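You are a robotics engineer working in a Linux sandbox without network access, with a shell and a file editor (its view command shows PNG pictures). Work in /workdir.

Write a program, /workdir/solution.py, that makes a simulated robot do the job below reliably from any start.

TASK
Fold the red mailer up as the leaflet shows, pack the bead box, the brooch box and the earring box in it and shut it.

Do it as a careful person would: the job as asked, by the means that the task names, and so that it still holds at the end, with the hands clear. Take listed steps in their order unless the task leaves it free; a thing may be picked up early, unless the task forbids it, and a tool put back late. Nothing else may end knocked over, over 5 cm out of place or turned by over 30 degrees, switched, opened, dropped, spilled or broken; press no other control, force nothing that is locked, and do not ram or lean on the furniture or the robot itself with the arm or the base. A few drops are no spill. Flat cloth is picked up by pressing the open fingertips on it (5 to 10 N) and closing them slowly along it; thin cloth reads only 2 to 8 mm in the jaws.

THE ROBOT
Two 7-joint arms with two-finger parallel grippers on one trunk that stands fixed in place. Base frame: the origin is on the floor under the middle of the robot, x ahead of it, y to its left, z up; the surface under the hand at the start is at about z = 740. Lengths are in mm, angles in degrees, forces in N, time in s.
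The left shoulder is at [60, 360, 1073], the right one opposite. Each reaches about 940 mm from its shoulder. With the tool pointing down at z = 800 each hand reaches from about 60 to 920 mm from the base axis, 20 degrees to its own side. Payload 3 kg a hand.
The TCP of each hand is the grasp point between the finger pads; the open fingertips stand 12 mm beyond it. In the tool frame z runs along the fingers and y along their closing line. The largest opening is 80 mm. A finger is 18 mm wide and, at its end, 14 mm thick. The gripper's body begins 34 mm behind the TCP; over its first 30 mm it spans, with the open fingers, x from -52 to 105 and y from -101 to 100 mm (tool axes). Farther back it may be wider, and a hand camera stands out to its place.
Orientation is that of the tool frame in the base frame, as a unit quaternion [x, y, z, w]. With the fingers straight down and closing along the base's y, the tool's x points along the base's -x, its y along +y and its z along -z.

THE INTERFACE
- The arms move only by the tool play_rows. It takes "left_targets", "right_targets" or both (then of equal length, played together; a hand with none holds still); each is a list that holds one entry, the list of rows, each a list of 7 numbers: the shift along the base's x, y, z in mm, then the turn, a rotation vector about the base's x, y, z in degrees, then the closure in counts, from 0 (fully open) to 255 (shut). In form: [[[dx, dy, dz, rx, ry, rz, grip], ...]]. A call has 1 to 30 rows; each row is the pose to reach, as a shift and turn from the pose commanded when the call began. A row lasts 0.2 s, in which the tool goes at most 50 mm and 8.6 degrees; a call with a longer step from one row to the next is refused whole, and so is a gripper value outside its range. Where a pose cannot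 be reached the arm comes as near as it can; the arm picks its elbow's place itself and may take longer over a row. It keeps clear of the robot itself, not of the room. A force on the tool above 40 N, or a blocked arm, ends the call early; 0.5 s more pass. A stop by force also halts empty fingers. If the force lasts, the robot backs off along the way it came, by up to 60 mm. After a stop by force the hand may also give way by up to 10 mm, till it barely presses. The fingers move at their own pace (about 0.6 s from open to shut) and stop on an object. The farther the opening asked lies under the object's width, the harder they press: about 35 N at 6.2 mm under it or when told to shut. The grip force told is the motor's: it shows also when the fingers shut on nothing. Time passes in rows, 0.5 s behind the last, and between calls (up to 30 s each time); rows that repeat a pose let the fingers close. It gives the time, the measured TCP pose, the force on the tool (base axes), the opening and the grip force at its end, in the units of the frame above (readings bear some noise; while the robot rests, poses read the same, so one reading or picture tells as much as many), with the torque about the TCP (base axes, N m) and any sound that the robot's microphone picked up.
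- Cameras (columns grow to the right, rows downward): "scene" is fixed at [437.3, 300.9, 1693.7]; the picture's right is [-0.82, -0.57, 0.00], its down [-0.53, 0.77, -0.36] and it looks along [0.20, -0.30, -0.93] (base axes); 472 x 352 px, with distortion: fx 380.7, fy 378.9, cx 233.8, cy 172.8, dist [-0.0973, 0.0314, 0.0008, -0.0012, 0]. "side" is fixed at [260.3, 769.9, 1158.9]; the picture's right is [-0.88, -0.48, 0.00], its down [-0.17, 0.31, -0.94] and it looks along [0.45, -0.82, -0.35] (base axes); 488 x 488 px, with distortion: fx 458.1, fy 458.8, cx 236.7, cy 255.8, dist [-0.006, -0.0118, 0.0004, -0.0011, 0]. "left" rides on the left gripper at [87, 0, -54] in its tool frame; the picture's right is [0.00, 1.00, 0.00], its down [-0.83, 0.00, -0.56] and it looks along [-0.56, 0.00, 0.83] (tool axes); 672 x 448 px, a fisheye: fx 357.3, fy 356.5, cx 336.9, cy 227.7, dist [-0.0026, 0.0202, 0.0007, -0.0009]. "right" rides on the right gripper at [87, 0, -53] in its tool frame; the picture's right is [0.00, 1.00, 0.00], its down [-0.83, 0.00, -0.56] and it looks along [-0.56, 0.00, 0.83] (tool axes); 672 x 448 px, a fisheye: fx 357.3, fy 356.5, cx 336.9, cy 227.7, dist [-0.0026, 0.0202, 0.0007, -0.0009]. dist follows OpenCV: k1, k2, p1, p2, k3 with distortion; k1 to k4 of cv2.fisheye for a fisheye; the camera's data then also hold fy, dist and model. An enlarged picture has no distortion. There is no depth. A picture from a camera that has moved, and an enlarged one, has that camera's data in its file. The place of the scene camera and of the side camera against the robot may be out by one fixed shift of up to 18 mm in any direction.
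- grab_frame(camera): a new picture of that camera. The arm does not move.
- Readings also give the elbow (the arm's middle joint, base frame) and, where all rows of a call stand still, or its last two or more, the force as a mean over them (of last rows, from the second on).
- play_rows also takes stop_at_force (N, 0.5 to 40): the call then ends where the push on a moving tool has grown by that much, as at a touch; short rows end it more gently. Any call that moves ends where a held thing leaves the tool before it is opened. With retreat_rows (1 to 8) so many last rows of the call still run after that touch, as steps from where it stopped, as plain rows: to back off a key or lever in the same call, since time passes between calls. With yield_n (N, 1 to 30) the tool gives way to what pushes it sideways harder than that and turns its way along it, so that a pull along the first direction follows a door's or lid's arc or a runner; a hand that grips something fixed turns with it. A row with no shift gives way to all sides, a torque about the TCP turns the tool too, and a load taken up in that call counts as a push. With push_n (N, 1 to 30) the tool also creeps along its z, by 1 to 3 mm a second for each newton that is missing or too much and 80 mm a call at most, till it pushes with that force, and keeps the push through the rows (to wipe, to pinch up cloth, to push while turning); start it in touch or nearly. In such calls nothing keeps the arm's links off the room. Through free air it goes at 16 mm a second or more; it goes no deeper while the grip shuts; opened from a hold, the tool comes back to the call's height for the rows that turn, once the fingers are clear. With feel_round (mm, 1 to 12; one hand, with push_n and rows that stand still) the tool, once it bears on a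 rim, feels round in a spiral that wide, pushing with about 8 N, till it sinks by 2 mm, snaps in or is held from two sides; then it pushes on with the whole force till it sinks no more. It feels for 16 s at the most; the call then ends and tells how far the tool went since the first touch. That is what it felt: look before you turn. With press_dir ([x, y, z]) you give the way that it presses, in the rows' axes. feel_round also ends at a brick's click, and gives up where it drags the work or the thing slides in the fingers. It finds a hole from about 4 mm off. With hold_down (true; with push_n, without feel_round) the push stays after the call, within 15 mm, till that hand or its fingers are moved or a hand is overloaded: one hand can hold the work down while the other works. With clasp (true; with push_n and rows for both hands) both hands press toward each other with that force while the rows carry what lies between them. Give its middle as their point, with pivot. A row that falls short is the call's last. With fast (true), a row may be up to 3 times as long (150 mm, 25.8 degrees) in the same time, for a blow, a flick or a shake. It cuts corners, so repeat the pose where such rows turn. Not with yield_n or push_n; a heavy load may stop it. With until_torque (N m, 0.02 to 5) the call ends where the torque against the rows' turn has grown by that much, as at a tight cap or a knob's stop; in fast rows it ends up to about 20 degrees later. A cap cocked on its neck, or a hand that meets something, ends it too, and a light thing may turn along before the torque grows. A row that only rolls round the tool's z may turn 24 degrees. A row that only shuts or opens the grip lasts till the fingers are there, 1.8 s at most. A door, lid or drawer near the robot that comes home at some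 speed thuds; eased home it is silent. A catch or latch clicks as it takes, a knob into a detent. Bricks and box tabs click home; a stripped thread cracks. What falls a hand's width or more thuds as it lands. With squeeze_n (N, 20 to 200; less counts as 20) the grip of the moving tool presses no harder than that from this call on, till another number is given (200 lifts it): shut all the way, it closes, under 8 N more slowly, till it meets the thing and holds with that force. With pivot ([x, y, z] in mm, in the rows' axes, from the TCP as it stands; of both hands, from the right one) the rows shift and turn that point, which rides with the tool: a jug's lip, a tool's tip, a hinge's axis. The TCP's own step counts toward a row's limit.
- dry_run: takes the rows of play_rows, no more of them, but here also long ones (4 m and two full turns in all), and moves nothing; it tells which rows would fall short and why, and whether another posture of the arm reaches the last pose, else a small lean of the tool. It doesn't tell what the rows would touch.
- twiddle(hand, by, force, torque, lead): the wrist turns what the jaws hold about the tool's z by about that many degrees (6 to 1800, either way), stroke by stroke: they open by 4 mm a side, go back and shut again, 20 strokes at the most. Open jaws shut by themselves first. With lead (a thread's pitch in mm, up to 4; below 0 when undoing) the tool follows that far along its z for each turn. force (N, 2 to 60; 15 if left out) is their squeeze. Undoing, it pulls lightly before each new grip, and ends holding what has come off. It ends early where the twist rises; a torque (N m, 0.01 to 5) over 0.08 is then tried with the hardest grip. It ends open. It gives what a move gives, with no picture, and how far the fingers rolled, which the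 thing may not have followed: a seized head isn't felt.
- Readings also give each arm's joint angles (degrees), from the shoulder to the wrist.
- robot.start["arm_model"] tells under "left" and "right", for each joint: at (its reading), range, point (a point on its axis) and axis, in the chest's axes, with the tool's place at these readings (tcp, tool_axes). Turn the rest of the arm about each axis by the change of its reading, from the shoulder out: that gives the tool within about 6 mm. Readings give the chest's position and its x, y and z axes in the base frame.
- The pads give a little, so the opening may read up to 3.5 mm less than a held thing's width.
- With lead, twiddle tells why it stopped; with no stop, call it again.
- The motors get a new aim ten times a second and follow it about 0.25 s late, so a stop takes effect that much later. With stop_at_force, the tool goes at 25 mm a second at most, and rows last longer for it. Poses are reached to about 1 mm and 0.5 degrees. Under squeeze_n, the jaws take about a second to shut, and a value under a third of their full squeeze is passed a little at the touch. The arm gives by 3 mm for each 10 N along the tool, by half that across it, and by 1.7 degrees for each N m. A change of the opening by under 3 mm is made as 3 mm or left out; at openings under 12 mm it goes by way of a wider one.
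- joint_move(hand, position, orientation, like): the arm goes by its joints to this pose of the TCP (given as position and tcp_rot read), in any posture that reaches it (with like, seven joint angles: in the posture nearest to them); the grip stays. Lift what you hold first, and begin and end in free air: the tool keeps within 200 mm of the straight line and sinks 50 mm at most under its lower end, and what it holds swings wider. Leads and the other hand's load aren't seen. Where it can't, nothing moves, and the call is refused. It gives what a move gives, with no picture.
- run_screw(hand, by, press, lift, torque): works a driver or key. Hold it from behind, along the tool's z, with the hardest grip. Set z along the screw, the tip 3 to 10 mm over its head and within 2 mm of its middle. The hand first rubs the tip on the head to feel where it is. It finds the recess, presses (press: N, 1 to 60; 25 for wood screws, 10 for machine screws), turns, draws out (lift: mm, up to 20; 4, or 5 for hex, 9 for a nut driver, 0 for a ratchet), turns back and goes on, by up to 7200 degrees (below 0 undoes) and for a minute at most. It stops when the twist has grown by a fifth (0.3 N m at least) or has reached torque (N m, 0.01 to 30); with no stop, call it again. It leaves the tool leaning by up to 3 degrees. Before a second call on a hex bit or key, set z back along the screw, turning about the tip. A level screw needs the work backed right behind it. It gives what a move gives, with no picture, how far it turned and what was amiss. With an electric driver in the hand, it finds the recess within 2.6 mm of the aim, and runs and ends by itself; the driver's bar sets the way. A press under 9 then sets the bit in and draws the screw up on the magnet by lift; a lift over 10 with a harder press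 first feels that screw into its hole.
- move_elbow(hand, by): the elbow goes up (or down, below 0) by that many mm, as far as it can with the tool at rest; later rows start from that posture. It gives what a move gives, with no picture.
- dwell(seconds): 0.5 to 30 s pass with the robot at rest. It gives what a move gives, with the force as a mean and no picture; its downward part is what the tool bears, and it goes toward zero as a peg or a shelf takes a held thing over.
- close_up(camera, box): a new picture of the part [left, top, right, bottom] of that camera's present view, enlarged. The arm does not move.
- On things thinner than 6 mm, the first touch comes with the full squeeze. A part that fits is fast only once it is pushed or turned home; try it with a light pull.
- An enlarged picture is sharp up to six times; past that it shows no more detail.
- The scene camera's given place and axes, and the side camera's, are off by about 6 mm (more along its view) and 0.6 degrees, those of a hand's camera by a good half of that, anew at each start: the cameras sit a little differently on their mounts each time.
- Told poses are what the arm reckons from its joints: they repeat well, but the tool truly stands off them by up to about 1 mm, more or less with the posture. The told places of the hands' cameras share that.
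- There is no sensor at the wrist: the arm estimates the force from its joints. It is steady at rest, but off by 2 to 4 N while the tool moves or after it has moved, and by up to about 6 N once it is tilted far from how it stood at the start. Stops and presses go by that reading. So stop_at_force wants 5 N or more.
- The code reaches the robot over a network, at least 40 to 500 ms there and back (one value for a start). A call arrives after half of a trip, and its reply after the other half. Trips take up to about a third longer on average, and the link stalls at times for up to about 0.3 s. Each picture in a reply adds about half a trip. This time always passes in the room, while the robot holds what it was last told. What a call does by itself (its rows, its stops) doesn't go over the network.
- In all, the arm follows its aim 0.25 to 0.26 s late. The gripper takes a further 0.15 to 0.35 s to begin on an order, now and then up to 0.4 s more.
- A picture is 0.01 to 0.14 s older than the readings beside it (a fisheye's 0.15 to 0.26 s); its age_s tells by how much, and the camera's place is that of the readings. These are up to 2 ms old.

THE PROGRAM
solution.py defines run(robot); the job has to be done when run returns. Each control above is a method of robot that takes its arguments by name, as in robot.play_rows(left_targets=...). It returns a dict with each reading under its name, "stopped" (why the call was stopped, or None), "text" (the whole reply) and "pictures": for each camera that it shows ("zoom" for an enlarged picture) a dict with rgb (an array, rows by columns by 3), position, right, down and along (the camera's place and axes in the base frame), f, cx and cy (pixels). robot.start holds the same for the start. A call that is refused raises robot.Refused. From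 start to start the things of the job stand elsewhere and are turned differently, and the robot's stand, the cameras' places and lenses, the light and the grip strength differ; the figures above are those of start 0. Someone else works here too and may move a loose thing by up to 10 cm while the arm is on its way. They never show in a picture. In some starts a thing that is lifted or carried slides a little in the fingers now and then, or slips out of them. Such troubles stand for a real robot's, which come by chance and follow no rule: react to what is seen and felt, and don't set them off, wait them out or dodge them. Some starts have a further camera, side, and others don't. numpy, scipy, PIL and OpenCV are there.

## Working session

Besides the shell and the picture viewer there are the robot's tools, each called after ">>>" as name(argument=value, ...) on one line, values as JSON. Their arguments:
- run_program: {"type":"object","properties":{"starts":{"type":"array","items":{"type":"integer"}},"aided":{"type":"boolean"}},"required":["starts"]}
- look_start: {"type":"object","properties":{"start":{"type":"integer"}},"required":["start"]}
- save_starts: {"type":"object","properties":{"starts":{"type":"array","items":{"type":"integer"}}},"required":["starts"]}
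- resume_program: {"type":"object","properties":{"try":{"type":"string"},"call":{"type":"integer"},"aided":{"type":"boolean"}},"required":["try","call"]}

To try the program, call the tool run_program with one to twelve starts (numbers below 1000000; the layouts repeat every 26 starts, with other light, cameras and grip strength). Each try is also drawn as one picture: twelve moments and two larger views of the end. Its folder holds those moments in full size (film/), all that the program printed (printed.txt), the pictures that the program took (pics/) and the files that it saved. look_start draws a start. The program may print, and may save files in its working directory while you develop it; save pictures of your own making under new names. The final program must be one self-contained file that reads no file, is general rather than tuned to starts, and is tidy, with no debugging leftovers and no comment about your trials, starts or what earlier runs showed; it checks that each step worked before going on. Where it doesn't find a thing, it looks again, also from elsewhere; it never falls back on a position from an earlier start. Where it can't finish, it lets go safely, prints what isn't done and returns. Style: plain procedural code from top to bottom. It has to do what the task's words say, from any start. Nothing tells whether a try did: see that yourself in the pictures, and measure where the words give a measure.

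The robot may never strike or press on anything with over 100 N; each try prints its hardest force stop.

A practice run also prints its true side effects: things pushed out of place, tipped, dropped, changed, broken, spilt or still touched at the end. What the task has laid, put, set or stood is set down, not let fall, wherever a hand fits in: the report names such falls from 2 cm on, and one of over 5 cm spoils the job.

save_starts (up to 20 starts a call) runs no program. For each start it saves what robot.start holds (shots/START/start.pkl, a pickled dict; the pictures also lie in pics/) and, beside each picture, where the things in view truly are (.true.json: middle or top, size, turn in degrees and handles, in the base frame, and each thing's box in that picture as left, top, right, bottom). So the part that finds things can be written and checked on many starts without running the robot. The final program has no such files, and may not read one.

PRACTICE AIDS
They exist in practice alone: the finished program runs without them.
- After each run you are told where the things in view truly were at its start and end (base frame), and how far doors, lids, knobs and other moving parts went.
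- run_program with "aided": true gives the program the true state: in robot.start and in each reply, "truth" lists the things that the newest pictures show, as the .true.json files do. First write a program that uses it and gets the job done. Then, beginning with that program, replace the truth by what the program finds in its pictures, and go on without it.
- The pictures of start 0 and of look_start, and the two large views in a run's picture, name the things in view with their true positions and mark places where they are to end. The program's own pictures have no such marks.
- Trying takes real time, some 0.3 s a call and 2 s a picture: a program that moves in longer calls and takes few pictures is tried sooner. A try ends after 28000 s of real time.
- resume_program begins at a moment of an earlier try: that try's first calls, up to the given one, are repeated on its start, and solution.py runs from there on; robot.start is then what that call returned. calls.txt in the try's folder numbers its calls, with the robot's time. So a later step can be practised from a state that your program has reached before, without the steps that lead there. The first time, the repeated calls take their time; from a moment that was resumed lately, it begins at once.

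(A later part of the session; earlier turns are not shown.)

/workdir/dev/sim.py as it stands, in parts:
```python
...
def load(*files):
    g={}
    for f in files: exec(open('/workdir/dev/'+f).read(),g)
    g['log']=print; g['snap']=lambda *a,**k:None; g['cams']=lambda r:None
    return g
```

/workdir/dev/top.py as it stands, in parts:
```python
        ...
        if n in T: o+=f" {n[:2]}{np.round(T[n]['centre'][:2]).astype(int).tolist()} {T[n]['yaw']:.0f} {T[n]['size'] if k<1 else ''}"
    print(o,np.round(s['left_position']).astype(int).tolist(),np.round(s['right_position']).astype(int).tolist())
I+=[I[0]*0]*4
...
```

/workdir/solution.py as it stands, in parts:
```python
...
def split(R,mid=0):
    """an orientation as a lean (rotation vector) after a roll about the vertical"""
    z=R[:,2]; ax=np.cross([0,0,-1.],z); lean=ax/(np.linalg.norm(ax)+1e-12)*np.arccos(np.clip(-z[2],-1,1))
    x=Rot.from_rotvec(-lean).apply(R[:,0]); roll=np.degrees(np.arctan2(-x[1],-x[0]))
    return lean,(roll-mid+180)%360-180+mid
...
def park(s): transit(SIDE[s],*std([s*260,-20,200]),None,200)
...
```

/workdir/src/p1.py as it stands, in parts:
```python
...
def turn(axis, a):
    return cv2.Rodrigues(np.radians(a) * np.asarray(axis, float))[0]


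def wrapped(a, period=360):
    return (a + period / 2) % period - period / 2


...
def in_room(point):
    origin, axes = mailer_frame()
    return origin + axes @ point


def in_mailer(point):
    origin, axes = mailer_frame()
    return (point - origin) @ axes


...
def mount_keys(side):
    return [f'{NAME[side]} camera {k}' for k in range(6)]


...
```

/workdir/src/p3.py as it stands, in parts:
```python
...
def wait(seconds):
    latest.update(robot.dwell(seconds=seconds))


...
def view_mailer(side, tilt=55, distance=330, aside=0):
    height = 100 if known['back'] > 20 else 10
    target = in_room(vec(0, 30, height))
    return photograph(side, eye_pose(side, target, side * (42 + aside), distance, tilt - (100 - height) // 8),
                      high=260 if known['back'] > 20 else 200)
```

```bash
cd /workdir; cat dev/loc.py; cat dev/mk.sh dev/last.sh; cat dev/vt.py; ls runs | tail -20; cat dev/lib0.py | head -80
```

```text
"""the final-style program on the local stand-in, with truth in place of pictures"""
import sim,sys,pickle,re,numpy as np,time
g={}; exec(''.join(open(f'/workdir/src/{f}.py').read() for f in('p1','p2','p3','p4')),g); globals().update(g)
def tname(n): return 'red mailer '+{'front':'front wall','back':'back wall','tuck':'tuck flap'}.get(n,re.sub(r'(left|right) wall$',r'\1 outer wall',n).replace(' wing',' lid wing'))
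AB={n:''.join(w[0] for w in n.split()).capitalize() if ' ' in n else n[0].upper() if n in('front','back') else n for n in CREASES}
R={}; REC=[]; STAGE=['']
def truth(): return {t['name']:t for t in R['r'].reply()['truth']}
def state(tag):
    T=truth(); m=T['red mailer']; print(f"{tag} t{latest['clock']:.0f} M{np.round(in_mailer(m['centre'])).astype(int).tolist()} y{m['yaw']:.0f} "+' '.join(f"{AB[n]}={T[tname(n)]['now']:.0f}" for n in CREASES if abs(T[tname(n)]['now'])>3.5),flush=True)
def sync():
    T=truth(); m=T['red mailer']; known.update(x=m['centre'][0],y=m['centre'][1],yaw=m['yaw'],**{n:T[tname(n)]['now'] for n in CREASES})
def photograph(side,pose,high=150): travel(side,pose,pose,pose,high=high,rough=True); aim[side]=(*measured(side),80)
def look(side,*names): g['view_mailer'](side); state('  look '+','.join(names)); sync()
def find_boxes(v):
    r=R['r']; o={}
    for i,n in enumerate(R['boxes']):
        b=r.d.body(f'box{i}'); p=b.xpos*1000; M=b.xmat.reshape(3,3)
        if np.abs(in_mailer(p)[:2]).max()>95: o[n]=dict(name=n,x=p[0],y=p[1],z=p[2]+5,yaw=np.degrees(np.arctan2(M[1,0],M[0,0])))
    return o
def area_inside():
    photograph(LEFT, tips(vec(-20, -15, 165), *from_top(-10), 80), high=170); print('  ',[np.round(in_mailer(R['r'].d.body(f'box{i}').xpos*1000),1).tolist() for i in range(len(R['boxes']))]); return 2000*(3-len(find_boxes(0)))
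g.update(photograph=photograph,look=look,confirm_place=look,look_afresh=sync,find_boxes=find_boxes,area_inside=area_inside)
class Rob(sim.Robot):
    def play_rows(s,stop_at_force=None,**k):
        if stop_at_force:
            key=next(iter(k)); h=key[:-8]; rows=np.array(k[key][0]); f0=s.force(h); prev=np.zeros(7)
            for i,row in enumerate(rows):
                d=row-prev; d[6]=row[6]; prev=row; r=sim.Robot.play_rows(s,**{key:[[d]]})
                if np.linalg.norm(s.force(h)-f0)>stop_at_force:
                    s.cmd[h]=(s.d.body(h).xpos*1000,s.cmd[h][1]); s.aim(h,*s.cmd[h]); s.run(0.2); return s.reply(f'stopped in row {i+1} touch')
            return r
        r=sim.Robot.play_rows(s,**k)
        if r['text']!='clock': print('   !',sys._getframe(2).f_code.co_name,sys._getframe(3).f_code.co_name,r['text'].replace('\n',' ')[:200])
        return r
at0=g['as_targets']
def as_targets(side,rows):
    f=sys._getframe(2); names=[]
    while f: names.append(f.f_code.co_name); f=f.f_back
    for p,a,w in rows: REC.append((STAGE[0],[n for n in names if n not in('travel','photograph','jaws')][0],side,in_mailer(p),mailer_frame()[1].T@a))
    return at0(side,rows)
g['as_targets']=as_targets
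def setup(c,yaw,work,bx=(),ik=True):
    R['boxes']=[b[0] for b in bx]; R['r']=r=Rob(c,yaw,ik=ik,boxes=[(b[1],b[2],BOX_SIZE[b[0]]) for b in bx]); begin(r); sync(); known.update(found=True,workplace=vec(*work),maps=(np.full(MAP_X.shape,200,np.float32),)*2); boxes.update(find_boxes(0))
    move(RIGHT,(vec(400,-560,1050),DOWN,80)); move(LEFT,(vec(470,330,1070),DOWN,80)); return r
def do(code):
    STAGE[0]=code; print(code,flush=True)
    try: exec(code,g)
    except g['Trouble'] as t: print('TROUBLE',t)
STEPS=['start_folding()','stand_ends_up(RIGHT)','stand_ends_up(LEFT)','build_side_wall(RIGHT)','build_side_wall(LEFT)',"pack_box('bead box')","pack_box('earring box')","pack_box('brooch box')",'prepare_lid()','shut_mailer()']
def keep(f): pickle.dump((R['r'].state(),dict(known),dict(aim),dict(boxes)),open(f,'wb'))
def back(f):
    x,k,a,b=pickle.load(open(f,'rb')); R['r'].restore(x); known.update(k); aim.update(a); boxes.clear(); boxes.update(b); latest.update(R['r'].start)
BX=[('bead box',(564,173),173),('brooch box',(580,250),168),('earring box',(596,326),164)]
if __name__=='__main__':
    r=setup((593,-130),-87,(570,-180,-95),BX); a,b=map(int,sys.argv[1:3])
    if a: back(f'st{a}.pkl')
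    for i in range(a,b): do(STEPS[i]); keep(f'st{i+1}.pkl')
    if a==0 and b==10: pickle.dump(REC,open('rec2.pkl','wb'))
#!/bin/bash
cd /workdir/dev; cat "$@" > ../solution.py
#!/bin/bash
d=$(ls -d /workdir/runs/* | tail -1); echo $d; cat $d/log.txt | cut -c1-${1:-260}
import pickle,glob,sys,time,numpy as np,cv2
g={}; exec(open('/workdir/src/p1.py').read()+open('/workdir/src/p2.py').read(),g); globals().update(g)
def reset():
    known.clear(); known.update({'x':0,'y':0,'yaw':0,'z':740.,**{k:0. for k in CREASES},**{k:0. for s in NAME for k in mount_keys(s)}})
def ld(f):
    d=pickle.load(open(f,'rb')); v=make_view(LEFT if f.endswith('left.pkl') else RIGHT,d['pic']); v['truth']={t['name']:t for t in d['truth']}; return v
def draw(v,state,reach=3,z=1):
    im=cv2.resize(np.ascontiguousarray(v['rgb'][...,::-1]),None,fx=z,fy=z,interpolation=cv2.INTER_CUBIC); panel,flat,px,n,found=mailer_edges(v,state,reach); P=panel_poses(state)
    for a,f,ok in zip(panel,flat,found):
        q=(project(v,state,P[a][0]+P[a][1]@f)+0.5)*z-0.5; cv2.circle(im,tuple(np.round(q).astype(int)),1,(0,255,0) if ok else (255,0,0),-1)
    return im
def sheet(I,per=2,f='/workdir/v/a.png'):
    I=I+[I[0]*0]*(-len(I)%per); cv2.imwrite(f,np.vstack([np.hstack(I[i:i+per]) for i in range(0,len(I),per)]))
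014_start9
015_start2
016_start9
017_start9
018_start9
019_start9
020_start9
021_start9
022_start9
023_start9
024_start9
025_start9
026_start9
027_start9
028_start10
028_start12
028_start13
028_start18
028_start21
028_start25
import numpy as np, cv2, json, pickle
from scipy.spatial.transform import Rotation as Rot
A=np.array
def log(*a):
    with open('log.txt','a') as f: print(*a,file=f)
TABLE=740.0
S={'robot':None,'cmd':{},'grip':{},'last':None}
def unit(v):
    v=A(v,float); return v/np.linalg.norm(v)
def rz(a): return Rot.from_euler('z',a,degrees=True).as_matrix()
def rv(axis,a): return Rot.from_rotvec(unit(axis)*np.radians(a)).as_matrix()
def frame(z,x):
    z=unit(z); x=A(x,float); x=unit(x-z*(x@z)); return np.column_stack([x,np.cross(z,x),z])
DOWN=frame([0,0,-1],[-1,0,0])
def measured(h,r=None):
    r=r or S['last']
    return A(r[h+'_position'],float),Rot.from_quat(r[h+'_tcp_rot']).as_matrix()
def init(robot):
    S['robot']=robot; r=robot.start
    if 'left_position' not in r: r=robot.dwell(seconds=0.5)
    S['last']=r
    for h in('left','right'):
        S['cmd'][h]=measured(h); S['grip'][h]=r[h+'_grip_width']
def counts(w): return float(np.clip(round(255*(1-w/80.0)),0,255))
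def split(R,mid=0):
    """an orientation as a lean (rotation vector) after a roll about the vertical"""
    z=R[:,2]; ax=np.cross([0,0,-1.],z); lean=ax/(np.linalg.norm(ax)+1e-12)*np.arccos(np.clip(-z[2],-1,1))
    x=Rot.from_rotvec(-lean).apply(R[:,0]); roll=np.degrees(np.arctan2(-x[1],-x[0]))
    return lean,(roll-mid+180)%360-180+mid
def interp(p0,R0,p1,R1,n,mid=0):
    (l0,r0),(l1,r1)=split(R0,mid),split(R1,mid)
    return [(p0+(p1-p0)*t,Rot.from_rotvec(l0+(l1-l0)*t).as_matrix()@rz(r0+(r1-r0)*t)@DOWN) for t in np.arange(1,n+1)/n]
def nsteps(p0,R0,p1,R1,step,rstep,mid=0):
    (l0,r0),(l1,r1)=split(R0,mid),split(R1,mid)
    turn=np.degrees(np.linalg.norm(l1-l0))*0.75+abs(r1-r0)
    turn=max(turn,np.degrees(Rot.from_matrix(R1@R0.T).magnitude()))
    return max(1,int(np.ceil(max(np.linalg.norm(p1-p0)/step,turn/rstep)-1e-6)))
def play(paths,**kw):
    """paths: hand -> list of (p,R,width)"""
    n=max(len(v) for v in paths.values())
    paths={h:v+[v[-1]]*(n-len(v)) for h,v in paths.items()}
    for i in range(0,n,30):
        args={}
        for h,v in paths.items():
            p0,R0=S['cmd'][h]
            args[h+'_targets']=[[[*map(float,p-p0),*map(float,np.degrees(Rot.from_matrix(R@R0.T).as_rotvec())),counts(w)] for p,R,w in v[i:i+30]]]
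        r=S['robot'].play_rows(**args,**kw); S['last']=r
        for h,v in paths.items():
            p,R,w=v[i:i+30][-1]; S['cmd'][h]=(p,R); S['grip'][h]=w
        extra=[l for l in r['text'].split('\n') if not l.startswith(('clock','left_','right_','chest','left joints','right joints','stops so far'))]
        if extra and 'as much as was asked' not in extra[0]: log('  !',r['clock'],' '.join(extra)[:260])
        for h in paths:
            e=np.linalg.norm(measured(h)[0]-S['cmd'][h][0])
            if e>12 and not r['stopped']: log('  ! off',h,round(e,1)); S['cmd'][h]=measured(h)
        if r['stopped'] or 'push_n' in kw or 'yield_n' in kw:
            for h in paths: S['cmd'][h]=measured(h)
            if r['stopped']: break
    return r
def path(h,pts,step=40,rstep=8):
    p0,R0=S['cmd'][h]; w=S['grip'][h]; out=[]; mid=45 if h=='left' else -45
    for q in pts:
        p1=p0 if q[0] is None else A(q[0],float)
        R1=R0 if len(q)<2 or q[1] is None else q[1]
        w1=w if len(q)<3 or q[2] is None else q[2]
        n=nsteps(p0,R0,p1,R1,step,rstep,mid)
        out+=[(p,R,w+(w1-w)*(k+1)/n) for k,(p,R) in enumerate(interp(p0,R0,p1,R1,n,mid))]; w=w1
        p0,R0=p1,R1
    return out
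def go(h,p=None,R=None,w=None,step=40,rstep=8,**kw):
    return play({h:path(h,[(p,R,w)],step,rstep)},**kw)
def via(h,pts,step=40,rstep=8,**kw):
    return play({h:path(h,pts,step,rstep)},**kw)
def project(c,P):
    d=A(P,float).reshape(-1,3)-c['position']
    x,y,z=d@c['right'],d@c['down'],d@c['along']
    m=c.get('model')
    if m=='fisheye':
        r=np.hypot(x,y)+1e-9; t=np.arctan2(r,z); k=c['dist']
        s=t*(1+k[0]*t**2+k[1]*t**4+k[2]*t**6+k[3]*t**8)/r
        u,v=x*s,y*s
```

```bash
cd /workdir; cat dev/u1.py; cat dev/lib1.py | head -150
```

```text
CARD=2.7
U,V,H=np.eye(3)
SIDE={1:'right',-1:'left'}
def sync():
    T=truth(); m=T.get('red mailer')
    if m is None: snap(); T=truth(); m=T['red mailer']
    src=[[0,0]]; dst=[m['centre'][:2]]
    for n,p in(('front wall',(0,-51.5)),('back wall',(0,51.5)),('left outer wall',(-88.3,0)),('right outer wall',(88.3,0))):
        if n in T: src.append(p); dst.append(T[n]['pivot'][:2])
    src=A(src,float); dst=A(dst,float); a=src-src.mean(0); b=dst-dst.mean(0)
    yaw=m['yaw']
    if len(src)>=4:
        y2=np.degrees(np.arctan2((a[:,0]*b[:,1]-a[:,1]*b[:,0]).sum(),(a*b).sum())); yaw=yaw+np.clip((y2-yaw+180)%360-180,-0.5,0.5)
    c=dst.mean(0)-rz(yaw)[:2,:2]@src.mean(0); set_mailer(c,yaw)
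def look(): snap(); sync()
def shot(tag,**k):
    if hasattr(type(S['robot']),'shot'): S['robot'].shot(tag,**k)
    elif S.get('pics'): snap('side')
def fingers(p,z,x,side=None,w=0,face=0):
    """pose with the tip (or the face of the finger on that side) at p"""
    R=frame(z,x); off=A([0,0,12.])
    if side is not None: off[1]=np.sign(R[:,1]@A(side,float))*(w/2+face)
    return tip(p,z,x,off)
def aside(s,pitch,yaw=0):
    """tool axes for a hand that comes from side s, pitched down, yawed toward the front"""
    d=-s*U*cd(yaw)-V*sd(yaw)
    return d*cd(pitch)-H*sd(pitch),d*sd(pitch)+H*cd(pitch)
def std(p,w=0,lean=None,side=None,face=0):
    """hand from above, jaws along u, camera to the front; lean: (toward u, toward v) of the hand, degrees"""
    lu,lv=lean or (0,0); z=-unit([np.tan(np.radians(lu)),np.tan(np.radians(lv)),1])
    return fingers(p,z,-V,side,w,face)
def transit(h,p,R,w=None,high=150):
    p0,R0=S['cmd'][h]; top=TABLE+high
    if h in S.setdefault('stale',set()):
        go(h,A([p0[0],p0[1],max(p0[2]+10,top)])); S['cmd'][h]=measured(h); S['stale'].discard(h); p0,R0=S['cmd'][h]
    via(h,[(A([p0[0],p0[1],max(p0[2],top)]),R0),(A([p[0],p[1],max(p[2],top)]),R,w),(p,R)])
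def crease(a,r,u,off=0,f=1):
    """point off behind the front (f=-1) or back wall at angle a, r from its crease"""
    return A([u,f*(51.5+r*cd(a)+off*sd(a)),CARD/2+r*sd(a)-off*cd(a)])
def hold(h,uv,z,x,w,n=25,top=CARD,high=150):
    z=unit(z); p=A([uv[0],uv[1],top+7*np.hypot(z[0],z[1])])
    transit(h,*fingers(p+H*30,z,x),w,high); f0=Fm(h)[2]; go(h,*fingers(p+H*2,z,x),step=10); give=0.15*(-H+z*(-z@H)); asked=0
    for k in range(4):
        asked+=0.9*(n-(Fm(h)[2]-f0)); go(h,*fingers(p+give*asked,z,x),step=2)
        if Fm(h)[2]-f0>n-4: break
    st('hold',hands=[h])
def hold_side(s,n=28): hold(SIDE[s],(s*182,0),*aside(s,52),76,n)
def release(h,up=90,out=(0,0,0)):
    p,R=measured(h); via(h,[(p+H*4,R)],step=3); go(h,p+H*up+M['R']@A(out,float))
def park(s): transit(SIDE[s],*std([s*260,-20,200]),None,200)
def lift_front():
    hold('right',(50,62),*aside(1,55),80)
    at=lambda v,h:fingers([-35,v,h],-H,-U,V,80,14)
    transit('left',*at(-124,6),80); via('left',[at(-124,0.2),at(-119,0.2)],step=2); f0=Fm('left')
    for k in range(14):
        go('left',*at(-118+k,0.2))
        if (f0-Fm('left'))@V>6: break
    st(f'felt{k}',hands=['left']); v0=-118+k
    via('left',[at(v0+63*(1-cd(t))+t/60,0.2+62*sd(t)) for t in(2,4,7,10,15,20,27,34,41,48,55,62,68)],step=7); st('arc',hands=['left'])
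    dwell(4)
    via('left',[at(-100,52),at(-125,55),at(-125,100)],step=20); st('rest')
def grip_front(s,a,u,r=40,lean=0):
    """pose of the hand from side s that holds the front wall at angle a"""
    down=V*cd(a)-H*sd(a)
    return fingers(crease(a,r,u,0,-1),down*cd(lean)-s*U*sd(lean),s*U)
def pinch_front(s,a,u,lean=0,high=150):
    h=SIDE[s]; transit(h,*grip_front(s,a,u,85,lean),56,high); go(h,*grip_front(s,a,u,40,lean),step=15); go(h,w=0); st('pinched',hands=[h])
def heaved(pose,up,roll):
    """that pose after the mailer is raised and rolled (right side up) about its middle"""
    Q=rv(M['R']@-V,roll); return M['c']+Q@(pose[0]-M['c'])+H*up,Q@pose[1]
def swung(pose,b):
    """that pose after the base is swung up by b about the back wall's crease"""
    Q=rv(M['R']@-U,b); c=W([0,51.5,CARD/2]); return c+Q@(pose[0]-c),Q@pose[1]
def carry(c,yaw,a=58,u=-35):
    pinch_front(-1,a,u,18,110); release('right',120,(130,0,0)); p,R=S['cmd']['left']; go('left',p+H*12,step=15)
    set_mailer(c,yaw); p,R=grip_front(-1,a,u,40,18); via('left',[(p+H*12,R),(p,R)],step=15,rstep=4); st('carried',hands=['left'])
def raise_back(c,yaw,u=-35):
    hold('right',(62,152),*aside(1,52),76,20); shot('hold')
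    at=lambda b:swung(grip_front(-1,np.interp(b,(0,30,84),(58,40,22)),u,40,18),b)
    via('left',[at(b) for b in(6,12,20,30,40,50,60,72,84)],step=12,rstep=5); st('swung'); shot('swung'); dwell(7)
    via('left',[at(b) for b in(70,58,48)],step=12,rstep=5); release('right',30,(150,0,0)); st('let go')
    set_mailer(c,yaw)
    via('left',[(p+H*3,R) for p,R in(at(b) for b in(35,22,10,0))]+[grip_front(-1,b,u,40,18) for b in(58,75,90)],step=12,rstep=5); dwell(3); st('F90',hands=['left'])
    via('left',[grip_front(-1,b,u,40,18) for b in(75,58)],step=12,rstep=5); go('left',w=40); go('left',*grip_front(-1,58,u,100,18)); st('B rest',hands=['left'])
def bear(h,n):
    f0=Fm(h)[2]-3; p,R=S['cmd'][h]; down=0
    for k in range(5):
        down+=np.clip(0.45*(n-(Fm(h)[2]-f0)),0,5); go(h,p-H*down,step=2); st(f'down{down:.0f}',hands=[h])
        if Fm(h)[2]-f0>n-2: break
    dwell(8); st('held',hands=[h])
def overfold_back(rest=46,u=15):
    h='right'
    def edge(a): return std(crease(a,220+0.3*(a-rest),u,1.4)+V*9-H*24,0,(10,0))
    def at(a,r,lean): return std(crease(a,r,u,1.4)+A([0,6.5*sd(a-lean),-2*cd(a)]),0,(10,lean))
    p,R=edge(rest); transit(h,p+M['R']@V*22,R,0,215)
    via(h,[edge(a) for a in np.linspace(rest,72,6)]+[at(a,200,l) for a,l in((85,0),(100,0),(115,5),(128,12),(139,20))],step=14); st('B over',hands=[h]); shot('B over')
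    via(h,[at(a,r,22) for a,r in((137,150),(134,100),(132,60),(134,46),(139,46))],step=12); st('slid',hands=[h])
    bear(h,15); shot('B pushed')
    via(h,[at(a,r,l) for a,r,l in((134,60,22),(134,150,22),(130,205,12),(110,205,0),(90,205,0),(72,205,0),(72,250,0))],step=25); st('B rest',hands=[h])
def overfold_front(rest=50,u=30):
    h='right'; ln=(12,-5)
    edge=lambda a:std(crease(a,63,u,1.4,-1)-V*9-H*19,0,ln)
    at=lambda a,r:std(crease(a,r,u,1.4,-1)+A([0,-6.5*sd(a),-2*cd(a)]),0,ln)
    via(h,[std([u,-40,260],0,ln)]); transit(h,*std([u,-128,18],0,ln),0,high=120)
    via(h,[edge(a) for a in(rest,60,72,85)]+[at(a,44) for a in(100,112,125,138)],step=10); st('F over',hands=[h])
    bear(h,15); shot('F over')
    via(h,[at(115,50),at(80,55),std([u,-100,90],0,ln)],step=25); st('F rest',hands=[h])
def ears(s,a=85,hh=30,pitch=24,low=14):
    h=SIDE[s]; wall=51.5+hh*cd(a)
    def one(f,e,extra=0,d=45):
        off=1.4+extra; p=[s*(85+d*cd(e)+off*sd(e)),f*(52.5-d*sd(e)+off*cd(e)),low]
        if f<0: return (*fingers(p,*aside(s,40),V,0,14),0)
        w=np.interp(e,(0,75),(70,30)); return (*fingers(p,*aside(s,40),V,w),w)
    def both(e,d,outer):
        u=85+d*cd(e)+1.4*sd(e); w=2*(wall-d*sd(e)+1.4*cd(e))-28*outer
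        return (*fingers([s*u,0,hh],*aside(s,pitch)),w)
    out=M['R']@U*s
    for f,deep in((1,72),(-1,78)):
        p,R,w=one(f,0,10)
        if f>0: transit(h,p+out*50,R,w,110)
        via(h,[(p+out*50,R,w),(p,R,w)],step=30); via(h,[one(f,e) for e in np.linspace(0,deep,6)],step=6); st('ear',hands=[h]); shot('ear'); dwell(2)
        p,R,w=one(f,25,4); via(h,[one(f,deep-25,2),(p,R,w),(p+out*45,R,w)],step=15); st('rest',hands=[h])
    via(h,[(*fingers([s*155,0,hh],*aside(s,pitch)),76),(*fingers([s*117,0,hh],*aside(s,pitch)),76)],step=15); st('ears',hands=[h]); shot('ears')
    via(h,[both(e,40,0) for e in(35,45,55,65,75,90)]+[both(e,26,1) for e in(105,120,135)],step=5); st('both',hands=[h]); shot('both'); dwell(8)
    via(h,[both(110,26,1),(*fingers([s*150,0,hh+10],*aside(s,pitch)),20)],step=15); st('ears rest',hands=[h])
def nudge(s,deep=89):
    h=SIDE[s]; at=lambda a,r=198:std(crease(a,r,s*45,1.4)+V*9,0,(s*25,0))
    transit(h,*at(62,205),0,260); via(h,[at(a) for a in(70,80,deep)],step=14); st('nudged',hands=[h]); shot('nudge')
    via(h,[at(80),at(78,245)],step=14); st('B up',hands=[h])
def raise_flap(s,a=85):
    h,g=SIDE[s],SIDE[-s]; u=-s*60
    at=lambda t,r=105:fingers([s*(88.3+r*cd(t)+5*sd(t)),-30,1.35+r*sd(t)-7*cd(t)],*aside(s,np.interp(t,(25,45,90),(32,20,25))))
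    pinch_front(-s,a,u,24); transit(h,*fingers([s*262,-30,45],*aside(s,32)),0)
    p,R=grip_front(-s,90,u,40,24); go(g,p,R,step=8,rstep=5); st('F90',hands=[g])
    go(g,*heaved((p,R),38,s*11),step=15,rstep=4); st('heaved',hands=[g])
    go(h,*at(27,108),step=20); shot('under'); go(g,p,R,step=8,rstep=3); st('on shelf')
    via(h,[at(t) for t in(35,45,60,75,85,93)],step=14); st('flap up'); shot('flap up')
def roll(s,v=-14):
    h=SIDE[s]; V2=((-90,10),); dwell(5)
    at=lambda t,r=105:fingers([s*(88.3+r*cd(t)+5*sd(t)),-30,1.35+r*sd(t)-7*cd(t)],*aside(s,25))
    via(h,[at(70),at(48,115),at(42,165)],step=25); st('flap rest',hands=[h])
    if s>0: nudge(s); p,R=S['cmd'][h]; go(h,*std([s*200,v,260],0,(s*25,0)))
    push=lambda u,hh,w,l:(*std([s*u,v,hh],w,(s*l,0),-s*U,14),w)
    pad=lambda u,hh,w,l:(*std([s*u,v,hh],w,(s*l,0),s*U,0),w)
    transit(h,*push(200,70,0,45)[:2],0,high=150)
    for q in(push(165,75,0,45),push(130,92,10,45),push(105,100,30,45),push(86,102,50,45),push(66,96,55,45),pad(94,50,52,45),pad(90.5,46,50,35),pad(90.5,46,46,18),pad(90.5,46,44,0),pad(90.5,25,40,0)):
        via(h,[q],step=10,rstep=5); st('roll',hands=[h]); shot('roll',views=V2)
    seat(s)
def seat(s,v=-14):
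    h=SIDE[s]; pad=lambda hh,w:(*std([s*90.6,v,hh],w,(0,0),s*U,0),w)
    for w,hh in((30,22),(26,17.5),(20,17.5),(15,17.5),(10,17.5),(6,17.5),(14,19),(14,15)):
        r=via(h,[pad(hh,w)]*2,step=3); snap('side'); st(f'w{w}',hands=[h])
        if 'click' in r['text']: break
def unclamp(s,v=-14):
    h=SIDE[s]; go(h,*std([s*85,v,25]),30); via(h,[std([s*85,v,76]),std([s*180,v,100],0,(s*25,0))]); st('rolled')
def unpinch(s):
    h=SIDE[s]; go(h,w=36); go(h,*grip_front(s,90,s*60,120,24)); st('free')

TOP=65.7; HINGE=64.4
def hold_wall(s,n=28):
    h=SIDE[s]; ax=aside(s,8); at=lambda u,hh:fingers([s*u,0,TOP+9+hh],*ax)
    transit(h,*at(135,6),56,130); go(h,*at(82,4),step=12); f0=Fm(h)[2]; asked=0
    for k in range(4):
        asked+=0.9*(n-(Fm(h)[2]-f0)); go(h,*at(82,-0.15*asked),step=2)
        if Fm(h)[2]-f0>n-4: break
    st('hold',hands=[h])
def off_wall(s): release(SIDE[s],2,(s*80,0,0))
def lid_v(hh):
    snap('scene',(0,50,100)); b=ang('B') or 89; a=ang('lid') or 0; return 51.5+63*cd(b)+(hh-HINGE)*cd(b+a)
def fold_wing(s,hh=128,gap=10):
    h=SIDE[s]; ax=aside(s,6); vl=lid_v(hh)
    def push(e,extra=0,d=43):
        off=1.4+extra; return (*fingers([s*(77+d*cd(e)+off*sd(e)),vl-d*sd(e)+off*cd(e),hh],*ax,-V,0,14),0)
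    def jaws(u,front,rear): return (*fingers([s*u,vl+(rear-front)/2,hh],*ax),front+rear)
    p,R,w=push(0,14); out=M['R']@U*s
    transit(h,p+out*45,R,0,130); via(h,[(p,R,w)],step=20)
    via(h,[push(e) for e in(0,10,20,32,45,60,75,90)],step=6); st('wing',hands=[h]); shot('wing')
    via(h,[jaws(78.5,34,24)]*3+[jaws(70,34,20),jaws(64,34,8),jaws(55,32,3),jaws(48,24,1.4),jaws(45,gap-1.4,1.4),jaws(45,gap-1.4,1.4)],step=5); st('wing shut',hands=[h]); shot('wing shut'); dwell(8)
    via(h,[jaws(48,24,4),jaws(55,34,8),jaws(85,34,8),jaws(150,34,8)],step=12); st('wing rest',hands=[h])
def on_tuck(a,t,r,off=0):
    """point r along the tuck and off outside it, lid at a, tuck at t"""
    return A([0,51.5-99.4*sd(a)-r*sd(a+t)+off*cd(a+t),HINGE+99.4*cd(a)+r*cd(a+t)+off*sd(a+t)])
def crease_tuck(s=1,u=46,deep=80):
    h=SIDE[s]; dv=lid_v(190)-51.5; at=lambda t,back=0:fingers(on_tuck(0,t,31+back*cd(55))+V*dv+U*s*(u+back*sd(55)),(V*sd(t)-H*cd(t))*cd(55)-s*U*sd(55),H*cd(t)-V*sd(t))
    transit(h,*at(0,55),64,240); go(h,*at(0),step=15); go(h,w=0); st('tuck pinched',hands=[h])
    via(h,[at(t) for t in np.linspace(10,deep,8)],step=8,rstep=5); st('tuck bent',hands=[h]); shot('tuck'); dwell(4)
    via(h,[at(t) for t in(70,60,50,44)],step=8,rstep=5); go(h,w=30); go(h,*at(44,60)); st('tuck rest',hands=[h])
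def shut(s=1,u=0):
    h=SIDE[s]; V2=((-20,12),); dv=lid_v(164)-51.5; hinge=A([0,51.5,HINGE])
    def span(P,lean,w):
        j=V*cd(lean)+H*sd(lean); return (*fingers(P+j*w/2+U*s*u,V*sd(lean)-H*cd(lean),s*U),w)
    def at(a,t,lean,gap=0,r=35):
        P=on_tuck(a,t,r,1.4); n=V*cd(a)+H*sd(a)
        return span(P,lean,(1.4+gap-(P-hinge)@n)/cd(a-lean))
    transit(h,*span(A([0,31+dv,222]),0,64)[:2],64,240)
    seq=[span(A([0,v+dv*k,hh]),0,64) for v,k,hh in((31,1,198),(20.5,1,181),(17.5,0.9,165),(18,0.7,155))]+[at(5,112,0,12),at(15,115,4,2),at(30,115,10),at(45,115,16),at(55,114,20),at(63,112,20)]
    for k,q in enumerate(seq): via(h,[q],step=7); snap(); st(f'k{k}',hands=[h]); shot(f'k{k}',views=V2)
    def lid_at(a,rl,low,w):
        Q=hinge+rl*(H*cd(a)-V*sd(a))+1.4*(V*cd(a)+H*sd(a)); lean=np.degrees(np.arcsin((Q[2]-low)/w))
        return span(Q-w*(V*cd(lean)+H*sd(lean)),lean,w)
    for q in(lid_at(67,53,72,60),lid_at(75,55,70,62),lid_at(83,58,68,62)):
        via(h,[q],step=5); snap(); st('in',hands=[h]); shot('in',views=V2)
    off_wall(-s)
    for hh in(67,65):
        via(h,[span(A([0,-66,hh]),0,62)],step=3); snap(); st('down',hands=[h]); shot('down',views=V2)
    dwell(4); via(h,[span(A([0,-66,72]),0,62)],step=3); snap(); st('eased'); via(h,[span(A([0,-66,150]),0,62)]); dwell(3); snap(); st('shut'); shot('shut',views=V2)
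def leave_front(s):
    h=SIDE[s]; go(h,w=30); p,R=grip_front(s,90,s*60,74,24); via(h,[(p,R),(p+M['R']@A([s*30,-70,10]),R)]); st('free')

def pack(c,yaw,top,w,u,lean,v=-4,deep=8):
    h='left'; R=rz((yaw+90)%180-90)@DOWN; p=A([c[0],c[1],top-deep+12])
    transit(h,p+H*30,R,w+20,130); go(h,p,step=10); go(h,w=0); st('box',hands=[h]); go(h,p+H*25,step=15)
    low=CARD+1+(16-deep)*cd(lean)+w/2*abs(sd(lean)) if lean else 21.5
    at=lambda du,hh:std([u+du*np.sign(lean),v,hh],0,(lean,0))
    transit(h,*at(4,95),None,110); via(h,[at(3,35),at(0,low)],step=8); st('set',hands=[h]); shot('set',views=((-90,20),))
    via(h,[(None,None,w+6)]*4); st('open',hands=[h]); shot('open',views=((-90,60),)); via(h,[at(3,40),at(5,95)],step=15); st('out',hands=[h])
def keep(tag,*cs):
    for c in cs:
        r=S['robot'].grab_frame(camera=c); S['last']={**S['last'],'truth':r.get('truth',[])}
        save(f'{tag}_{c}',{'pic':r['pictures'][c],'truth':r.get('truth',[]),'M':dict(M),'read':{k:v for k,v in S['last'].items() if k.startswith(('left_','right_'))}})
M={}
def set_mailer(c,yaw): M['c']=A([c[0],c[1],TABLE]); M['R']=rz(yaw)
def mailer_truth(r=None):
    m=truth(r)['red mailer']; set_mailer(m['centre'],m['yaw'])
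def W(p): return M['c']+M['R']@A(p,float)
def Minv(p): return M['R'].T@(A(p,float)-M['c'])
def tip(p,z,x,off=(0,0,12)):
    """TCP pose that puts the tool point off at p (mailer frame)"""
    R=M['R']@frame(z,x); return W(p)-R@A(off,float),R
SH={'front wall':'F','back wall':'B','lid':'lid','tuck flap':'tuck'}
for s,S_ in(('left','L'),('right','R')):
    for n,k in(('front ear','fe'),('back ear','be'),('outer wall','o'),('wall top','t'),('inner wall','i'),('lid wing','w')): SH[s+' '+n]=S_+k
def st(tag='',r=None,hands=('left','right')):
    r=r or S['last']; T=truth(r); o=f"{tag} t{r['clock']:.0f} "
    for h in hands:
        p,R=measured(h,r)
        o+=f"{h[0]}:{','.join(f'{x:.0f}' for x in Minv(p+R[:,2]*12))} F{','.join(f'{x:.0f}' for x in M['R'].T@A(r[h+'_ft_force']))} w{r[h+'_grip_width']:.0f} "
    if 'red mailer' in T:
        m=T['red mailer']; o+=f" M{','.join(f'{x:.0f}' for x in Minv(m['centre']))} y{m['yaw']:.0f} "
    o+=' '.join(f"{k}={T[n]['now']:.0f}" for n,k in SH.items() if n in T and abs(T[n]['now'])>3.5)
    if S.get('q'): o+=' q'+' '.join(str(np.round(r.get(h+'_joint angles',[0])).astype(int).tolist()).replace(' ','') for h in hands)
    log(o)
def snap(cam='scene',p=(0,0,30),rad=170):
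    robot=S['robot']; c=S['cams'][cam] if cam in('scene','side') else robot.grab_frame(camera=cam)['pictures'][cam]
    q=W(p); x,y=project(c,q)[0]; d=c['f']*rad/np.linalg.norm(q-c['position']); H,Wd=c['rgb'].shape[:2]
    r=robot.close_up(camera=cam,box=[int(max(0,x-d)),int(max(0,y-d)),int(min(Wd,x+d)),int(min(H,y+d))])
    S['last']={**S['last'],'truth':r.get('truth',[])}
    return r
def cams(robot):
    S['cams']={k:robot.grab_frame(camera=k)['pictures'][k] for k in('scene','side')}
def touch(h,d,f=6,step=3):
    p,R=S['cmd'][h]
    return go(h,p+A(d,float),step=step,stop_at_force=f)
def press(h,n=12,rows=6):
    p,R=S['cmd'][h]
    return play({h:[(p,R,S['grip'][h])]*rows},push_n=n,hold_down=True)
def sd(a): return np.sin(np.radians(a))
def cd(a): return np.cos(np.radians(a))
def Fm(h): return M['R'].T@A(S['last'][h+'_ft_force'])
def ang(k):
    T=truth()
    for n,kk in SH.items():
        if kk==k and n in T: return T[n]['now']
def dwell(s): S['last']=S['robot'].dwell(seconds=s)
```

```bash
cd /workdir; cat > dev/w0.py <<'EOF'


# ================================================================ dev wrapper
import pickle, zlib, base64, sys, time
def log(*a):
    with open('log.txt','a') as f: print(*a,file=f)
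def tname(n): return {'front':'front wall','back':'back wall','tuck':'tuck flap'}.get(n,re.sub(r'(left|right) wall$',r'\1 outer wall',n).replace(' wing',' lid wing'))
AB={'front':'F','back':'B','lid':'lid','tuck':'tuck'}
for _s,_S in(('left','L'),('right','R')):
    for _n,_k in(('front ear','fe'),('back ear','be'),('wall','o'),('wall top','t'),('inner wall','i'),('wing','w')): AB[_s+' '+_n]=_S+_k
DEV={'calls':0,'T':{},'n':0,'cams':{}}
class Proxy:
    def __init__(s,r): s.r=r; s.start=r.start; s.Refused=r.Refused
    def __getattr__(s,name):
        def call(**k):
            DEV['calls']+=1
            try: r=getattr(s.r,name)(**k)
            except s.r.Refused as e: log('  REFUSED',name,str(e)[:200]); raise
            if 'truth' in r: DEV['T']={t['name'].replace('red mailer ',''):t for t in r['truth']}
            extra=[l for l in r['text'].split('\n') if not l.startswith(('clock','left_','right_','chest','left joints','right joints','stops so far'))]
            if name=='play_rows' and extra and 'as much as was asked' not in extra[0]:
                f=sys._getframe(2); log(f"  ! c{DEV['calls']} t{r['clock']:.0f} {f.f_code.co_name}<{f.f_back.f_code.co_name}",' '.join(extra)[:200])
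            return r
        return call
def true_state():
    T=DEV['T']; m=T.get('red mailer'); s={n:T[tname(n)]['now'] for n in CREASES if tname(n) in T}
    if m is None: return s
    src=[[0,0]]; dst=[m['centre'][:2]]
    for n,p in(('front wall',(0,-51.5)),('back wall',(0,51.5)),('left outer wall',(-88.3,0)),('right outer wall',(88.3,0))):
        if n in T: src.append(p); dst.append(T[n]['pivot'][:2])
    src=np.array(src,float); dst=np.array(dst,float); a=src-src.mean(0); b=dst-dst.mean(0); yaw=m['yaw']
    if len(src)>=4: yaw+=np.clip(wrapped(np.degrees(np.arctan2((a[:,0]*b[:,1]-a[:,1]*b[:,0]).sum(),(a*b).sum()))-yaw),-0.5,0.5)
    c=dst.mean(0)-turn(H,yaw)[:2,:2]@src.mean(0); return dict(s,x=c[0],y=c[1],yaw=yaw)
def describe(s):
    o=''
    if 'x' in s: d=in_mailer(vec(s['x'],s['y'],0)); o=f"M{d[0]:.1f},{d[1]:.1f},{wrapped(s['yaw']-known['yaw']):.1f} "
    return o+' '.join(f"{AB[n]}={s[n]:.0f}" for n in CREASES if abs(s.get(n,0))>3.5)
def snap():
    if not DEV['cams']: DEV['cams']=robot.grab_frame(camera='scene')['pictures']['scene']
    c=DEV['cams']; d=in_room(vec(0,20,40))-c['position']; z=d@c['along']; x,y=c['cx']+c['f']*(d@c['right'])/z,c['cy']+c['f']*(d@c['down'])/z; r=c['f']*200/z; h,w=c['rgb'].shape[:2]
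    robot.close_up(camera='scene',box=[int(max(0,x-r)),int(max(0,y-r)),int(min(w,x+r)),int(min(h,y+r))]); return true_state()
def st(tag): log(f"  {tag} c{DEV['calls']} t{latest['clock']:.0f}",describe(snap()))
def keep(tag,view,truth,**more):
    DEV['n']+=1; pic={k:view[k] for k in('rgb','position','right','down','along','f','fy','cx','cy','dist')}
    pickle.dump(dict(pic=pic,side=view['side'],truth=truth,T=DEV['T'],known={k:v for k,v in known.items() if k!='maps'},aim=dict(aim),**more),open(f"v{DEV['calls']:04d}_{tag}.pkl",'wb'))
def checkpoint(i):
    k=dict(known)
    if 'maps' in k: k['maps']=[np.int16(np.clip(m,-999,999)) for m in k['maps']]
    open(f"ck{i:02d}_{DEV['calls']}.txt",'w').write(base64.b64encode(zlib.compress(pickle.dumps((i,DEV['calls'],k,dict(aim),dict(boxes))))).decode())
_achieve,_begin,_run,_find_boxes,_area_inside,_find_blank=achieve,begin,run,find_boxes,area_inside,find_blank
def begin(r):
    _begin(r) if not RESUME else None
    if RESUME:
        global robot
        robot=r; latest.update(r.start); DEV['from'],DEV['calls'],k,a,b=pickle.loads(zlib.decompress(base64.b64decode(RESUME)))
        if 'maps' in k: k['maps']=[np.float32(m) for m in k['maps']]
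        known.update(k); aim.update(a); boxes.update(b)
        if 'left_position' not in latest or 'right_position' not in latest: wait(0.5)
def achieve(step,*arguments):
    i=DEV['step']=DEV.get('step',-1)+1
    if i<DEV.get('from',0): return True
    if i>=UNTIL: raise StopIteration
    checkpoint(i); log(f"{i} {step.__name__} {arguments} c{DEV['calls']} t{latest.get('clock',0):.0f}")
    def logged(*a):
        try: step(*a)
        except Trouble as t: log('  TROUBLE',t); st('trouble'); raise
    return _achieve(logged,*arguments)
def find_boxes(view):
    b=_find_boxes(view); T=DEV['T']
    log('  boxes',' '.join(f"{n[:2]}:q{x['quality']:.2f}"+(f",{x['x']-T[n]['centre'][0]:.1f},{x['y']-T[n]['centre'][1]:.1f},{wrapped(x['yaw']-T[n]['yaw'],90):.0f}" if n in T else '') for n,x in b.items())); return b
def area_inside():
    a=_area_inside(); T=DEV['T']; log('  area',a,' '.join(f"{n[:2]}:{np.round(in_mailer(vec(*T[n]['centre'])),1).tolist()}y{wrapped(T[n]['yaw']-known['yaw'],180):.0f}" for n in BOX_SIZE if n in T),describe(true_state())); return a
def find_blank():
    _find_blank(); st('blank'); log('  z',round(known['z'],1),'at',np.round([known['x'],known['y'],known['yaw']]),'work',known['workplace'],'mounts',np.round([known[k] for s in NAME for k in mount_keys(s)],1).tolist())
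def watched(f):
    def g(*a,**k):
        r=f(*a,**k); st(f.__name__); return r
    return g
for _n in WATCH: globals()[_n]=watched(globals()[_n])
def run(r):
    try: _run(Proxy(r))
    except StopIteration: checkpoint(DEV['step'])
    st('end'); log('cpu',round(time.process_time()))
EOF
cat > dev/w1.py <<'EOF'
# truth in place of looks
def look(side,*creases):
    v=view_mailer(side); t=true_state(); T=DEV['T']; t={**snap(),**t}; DEV['T']={**DEV['T'],**T}
    keep('look',v,t,creases=creases); log(f"  look {NAME[side]} {creases} c{DEV['calls']} t{latest['clock']:.0f}",describe(t)); known.update(t)
def confirm_place(side): look(side)
def look_afresh():
    for side in NAME: look(side); park(side)
EOF
cat > dev/mk.py <<'EOF'
"""mk.py [w1] [until=N] [from=runs/xxx/ckNN_CCC.txt] [watch=a,b] | final"""
import sys,glob
a=dict((x.split('=')+[''])[:2] for x in sys.argv[1:]); s=''.join(open(f).read() for f in sorted(glob.glob('/workdir/src/p*.py')))
if 'final' not in a:
    s+=f"\nRESUME={open(a['from']).read()!r}\n" if 'from' in a else "\nRESUME=''\n"
    s+=f"UNTIL={a.get('until',99)}\nWATCH={[w for w in a.get('watch','').split(',') if w]}\n"+open('/workdir/dev/w0.py').read()
    for k in a:
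        if k[0]=='w' and k[1:].isdigit(): s+=open(f'/workdir/dev/{k}.py').read()
open('/workdir/solution.py','w').write(s); compile(s,'s','exec')
EOF
python dev/mk.py w1 watch=pry_front_up,carry_to_workplace,raise_back,overfold_back,overfold_front,fold_ears,raise_flap,nudge_back_wall,roll_flap,set_box_in,crease_tuck,fold_wing,shut_lid; python - <<'EOF'
import pickle
d=pickle.load(open('/workdir/runs/027_start9/'+[f for f in __import__('os').listdir('/workdir/runs/027_start9') if f.startswith('packed')][0],'rb'))
for t in d['truth'][:6]: print(t)
print([t['name'] for t in d['truth']]); print(d['pic'].keys())
EOF
```

```text
{'name': 'red mailer', 'centre': [589.0, -171.0, 741.0], 'size': [176.0, 103.0, 3.0], 'yaw': -92.0, 'tilt': 0, 'foot_top_z': [740.0, 743.0]}
{'name': 'bead box', 'centre': [587.0, -125.0, 751.0], 'size': [55.0, 36.0, 16.0], 'yaw': 177.0, 'tilt': 0, 'foot_top_z': [743.0, 759.0]}
{'name': 'red mailer inside', 'top': [593.0, -171.0, 743.0], 'size': [132.0, 76.0], 'yaw': -92.0}
{'name': 'brooch box', 'centre': [580.0, 250.0, 754.0], 'size': [46.0, 46.0, 16.0], 'yaw': 168.0, 'tilt': 0, 'foot_top_z': [746.0, 762.0]}
{'name': 'earring box', 'centre': [582.0, -216.0, 751.0], 'size': [50.0, 40.0, 16.0], 'yaw': 178.0, 'tilt': 0, 'foot_top_z': [743.0, 759.0]}
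{'name': 'red mailer tuck flap', 'centre': [643.0, -173.0, 932.0], 'handles': [[643.0, -173.0, 952.0]], 'moves': 'turns', 'axis': [-0.04, -1.0, 0.0], 'pivot': [643.0, -173.0, 904.0], 'now': 0.9, 'shut_open': [90.0, 0.0]}
['red mailer', 'bead box', 'red mailer inside', 'brooch box', 'earring box', 'red mailer tuck flap', 'red mailer lid', 'red mailer right wall top', 'red mailer left wall top', 'red mailer right lid wing', 'red mailer front wall', 'red mailer left lid wing', 'red mailer back wall', 'red mailer right inner wall', 'red mailer left inner wall', 'red mailer left front ear']
dict_keys(['position', 'right', 'down', 'along', 'f', 'cx', 'cy', 'fy', 'dist', 'model', 'age_s', 'rgb'])
```

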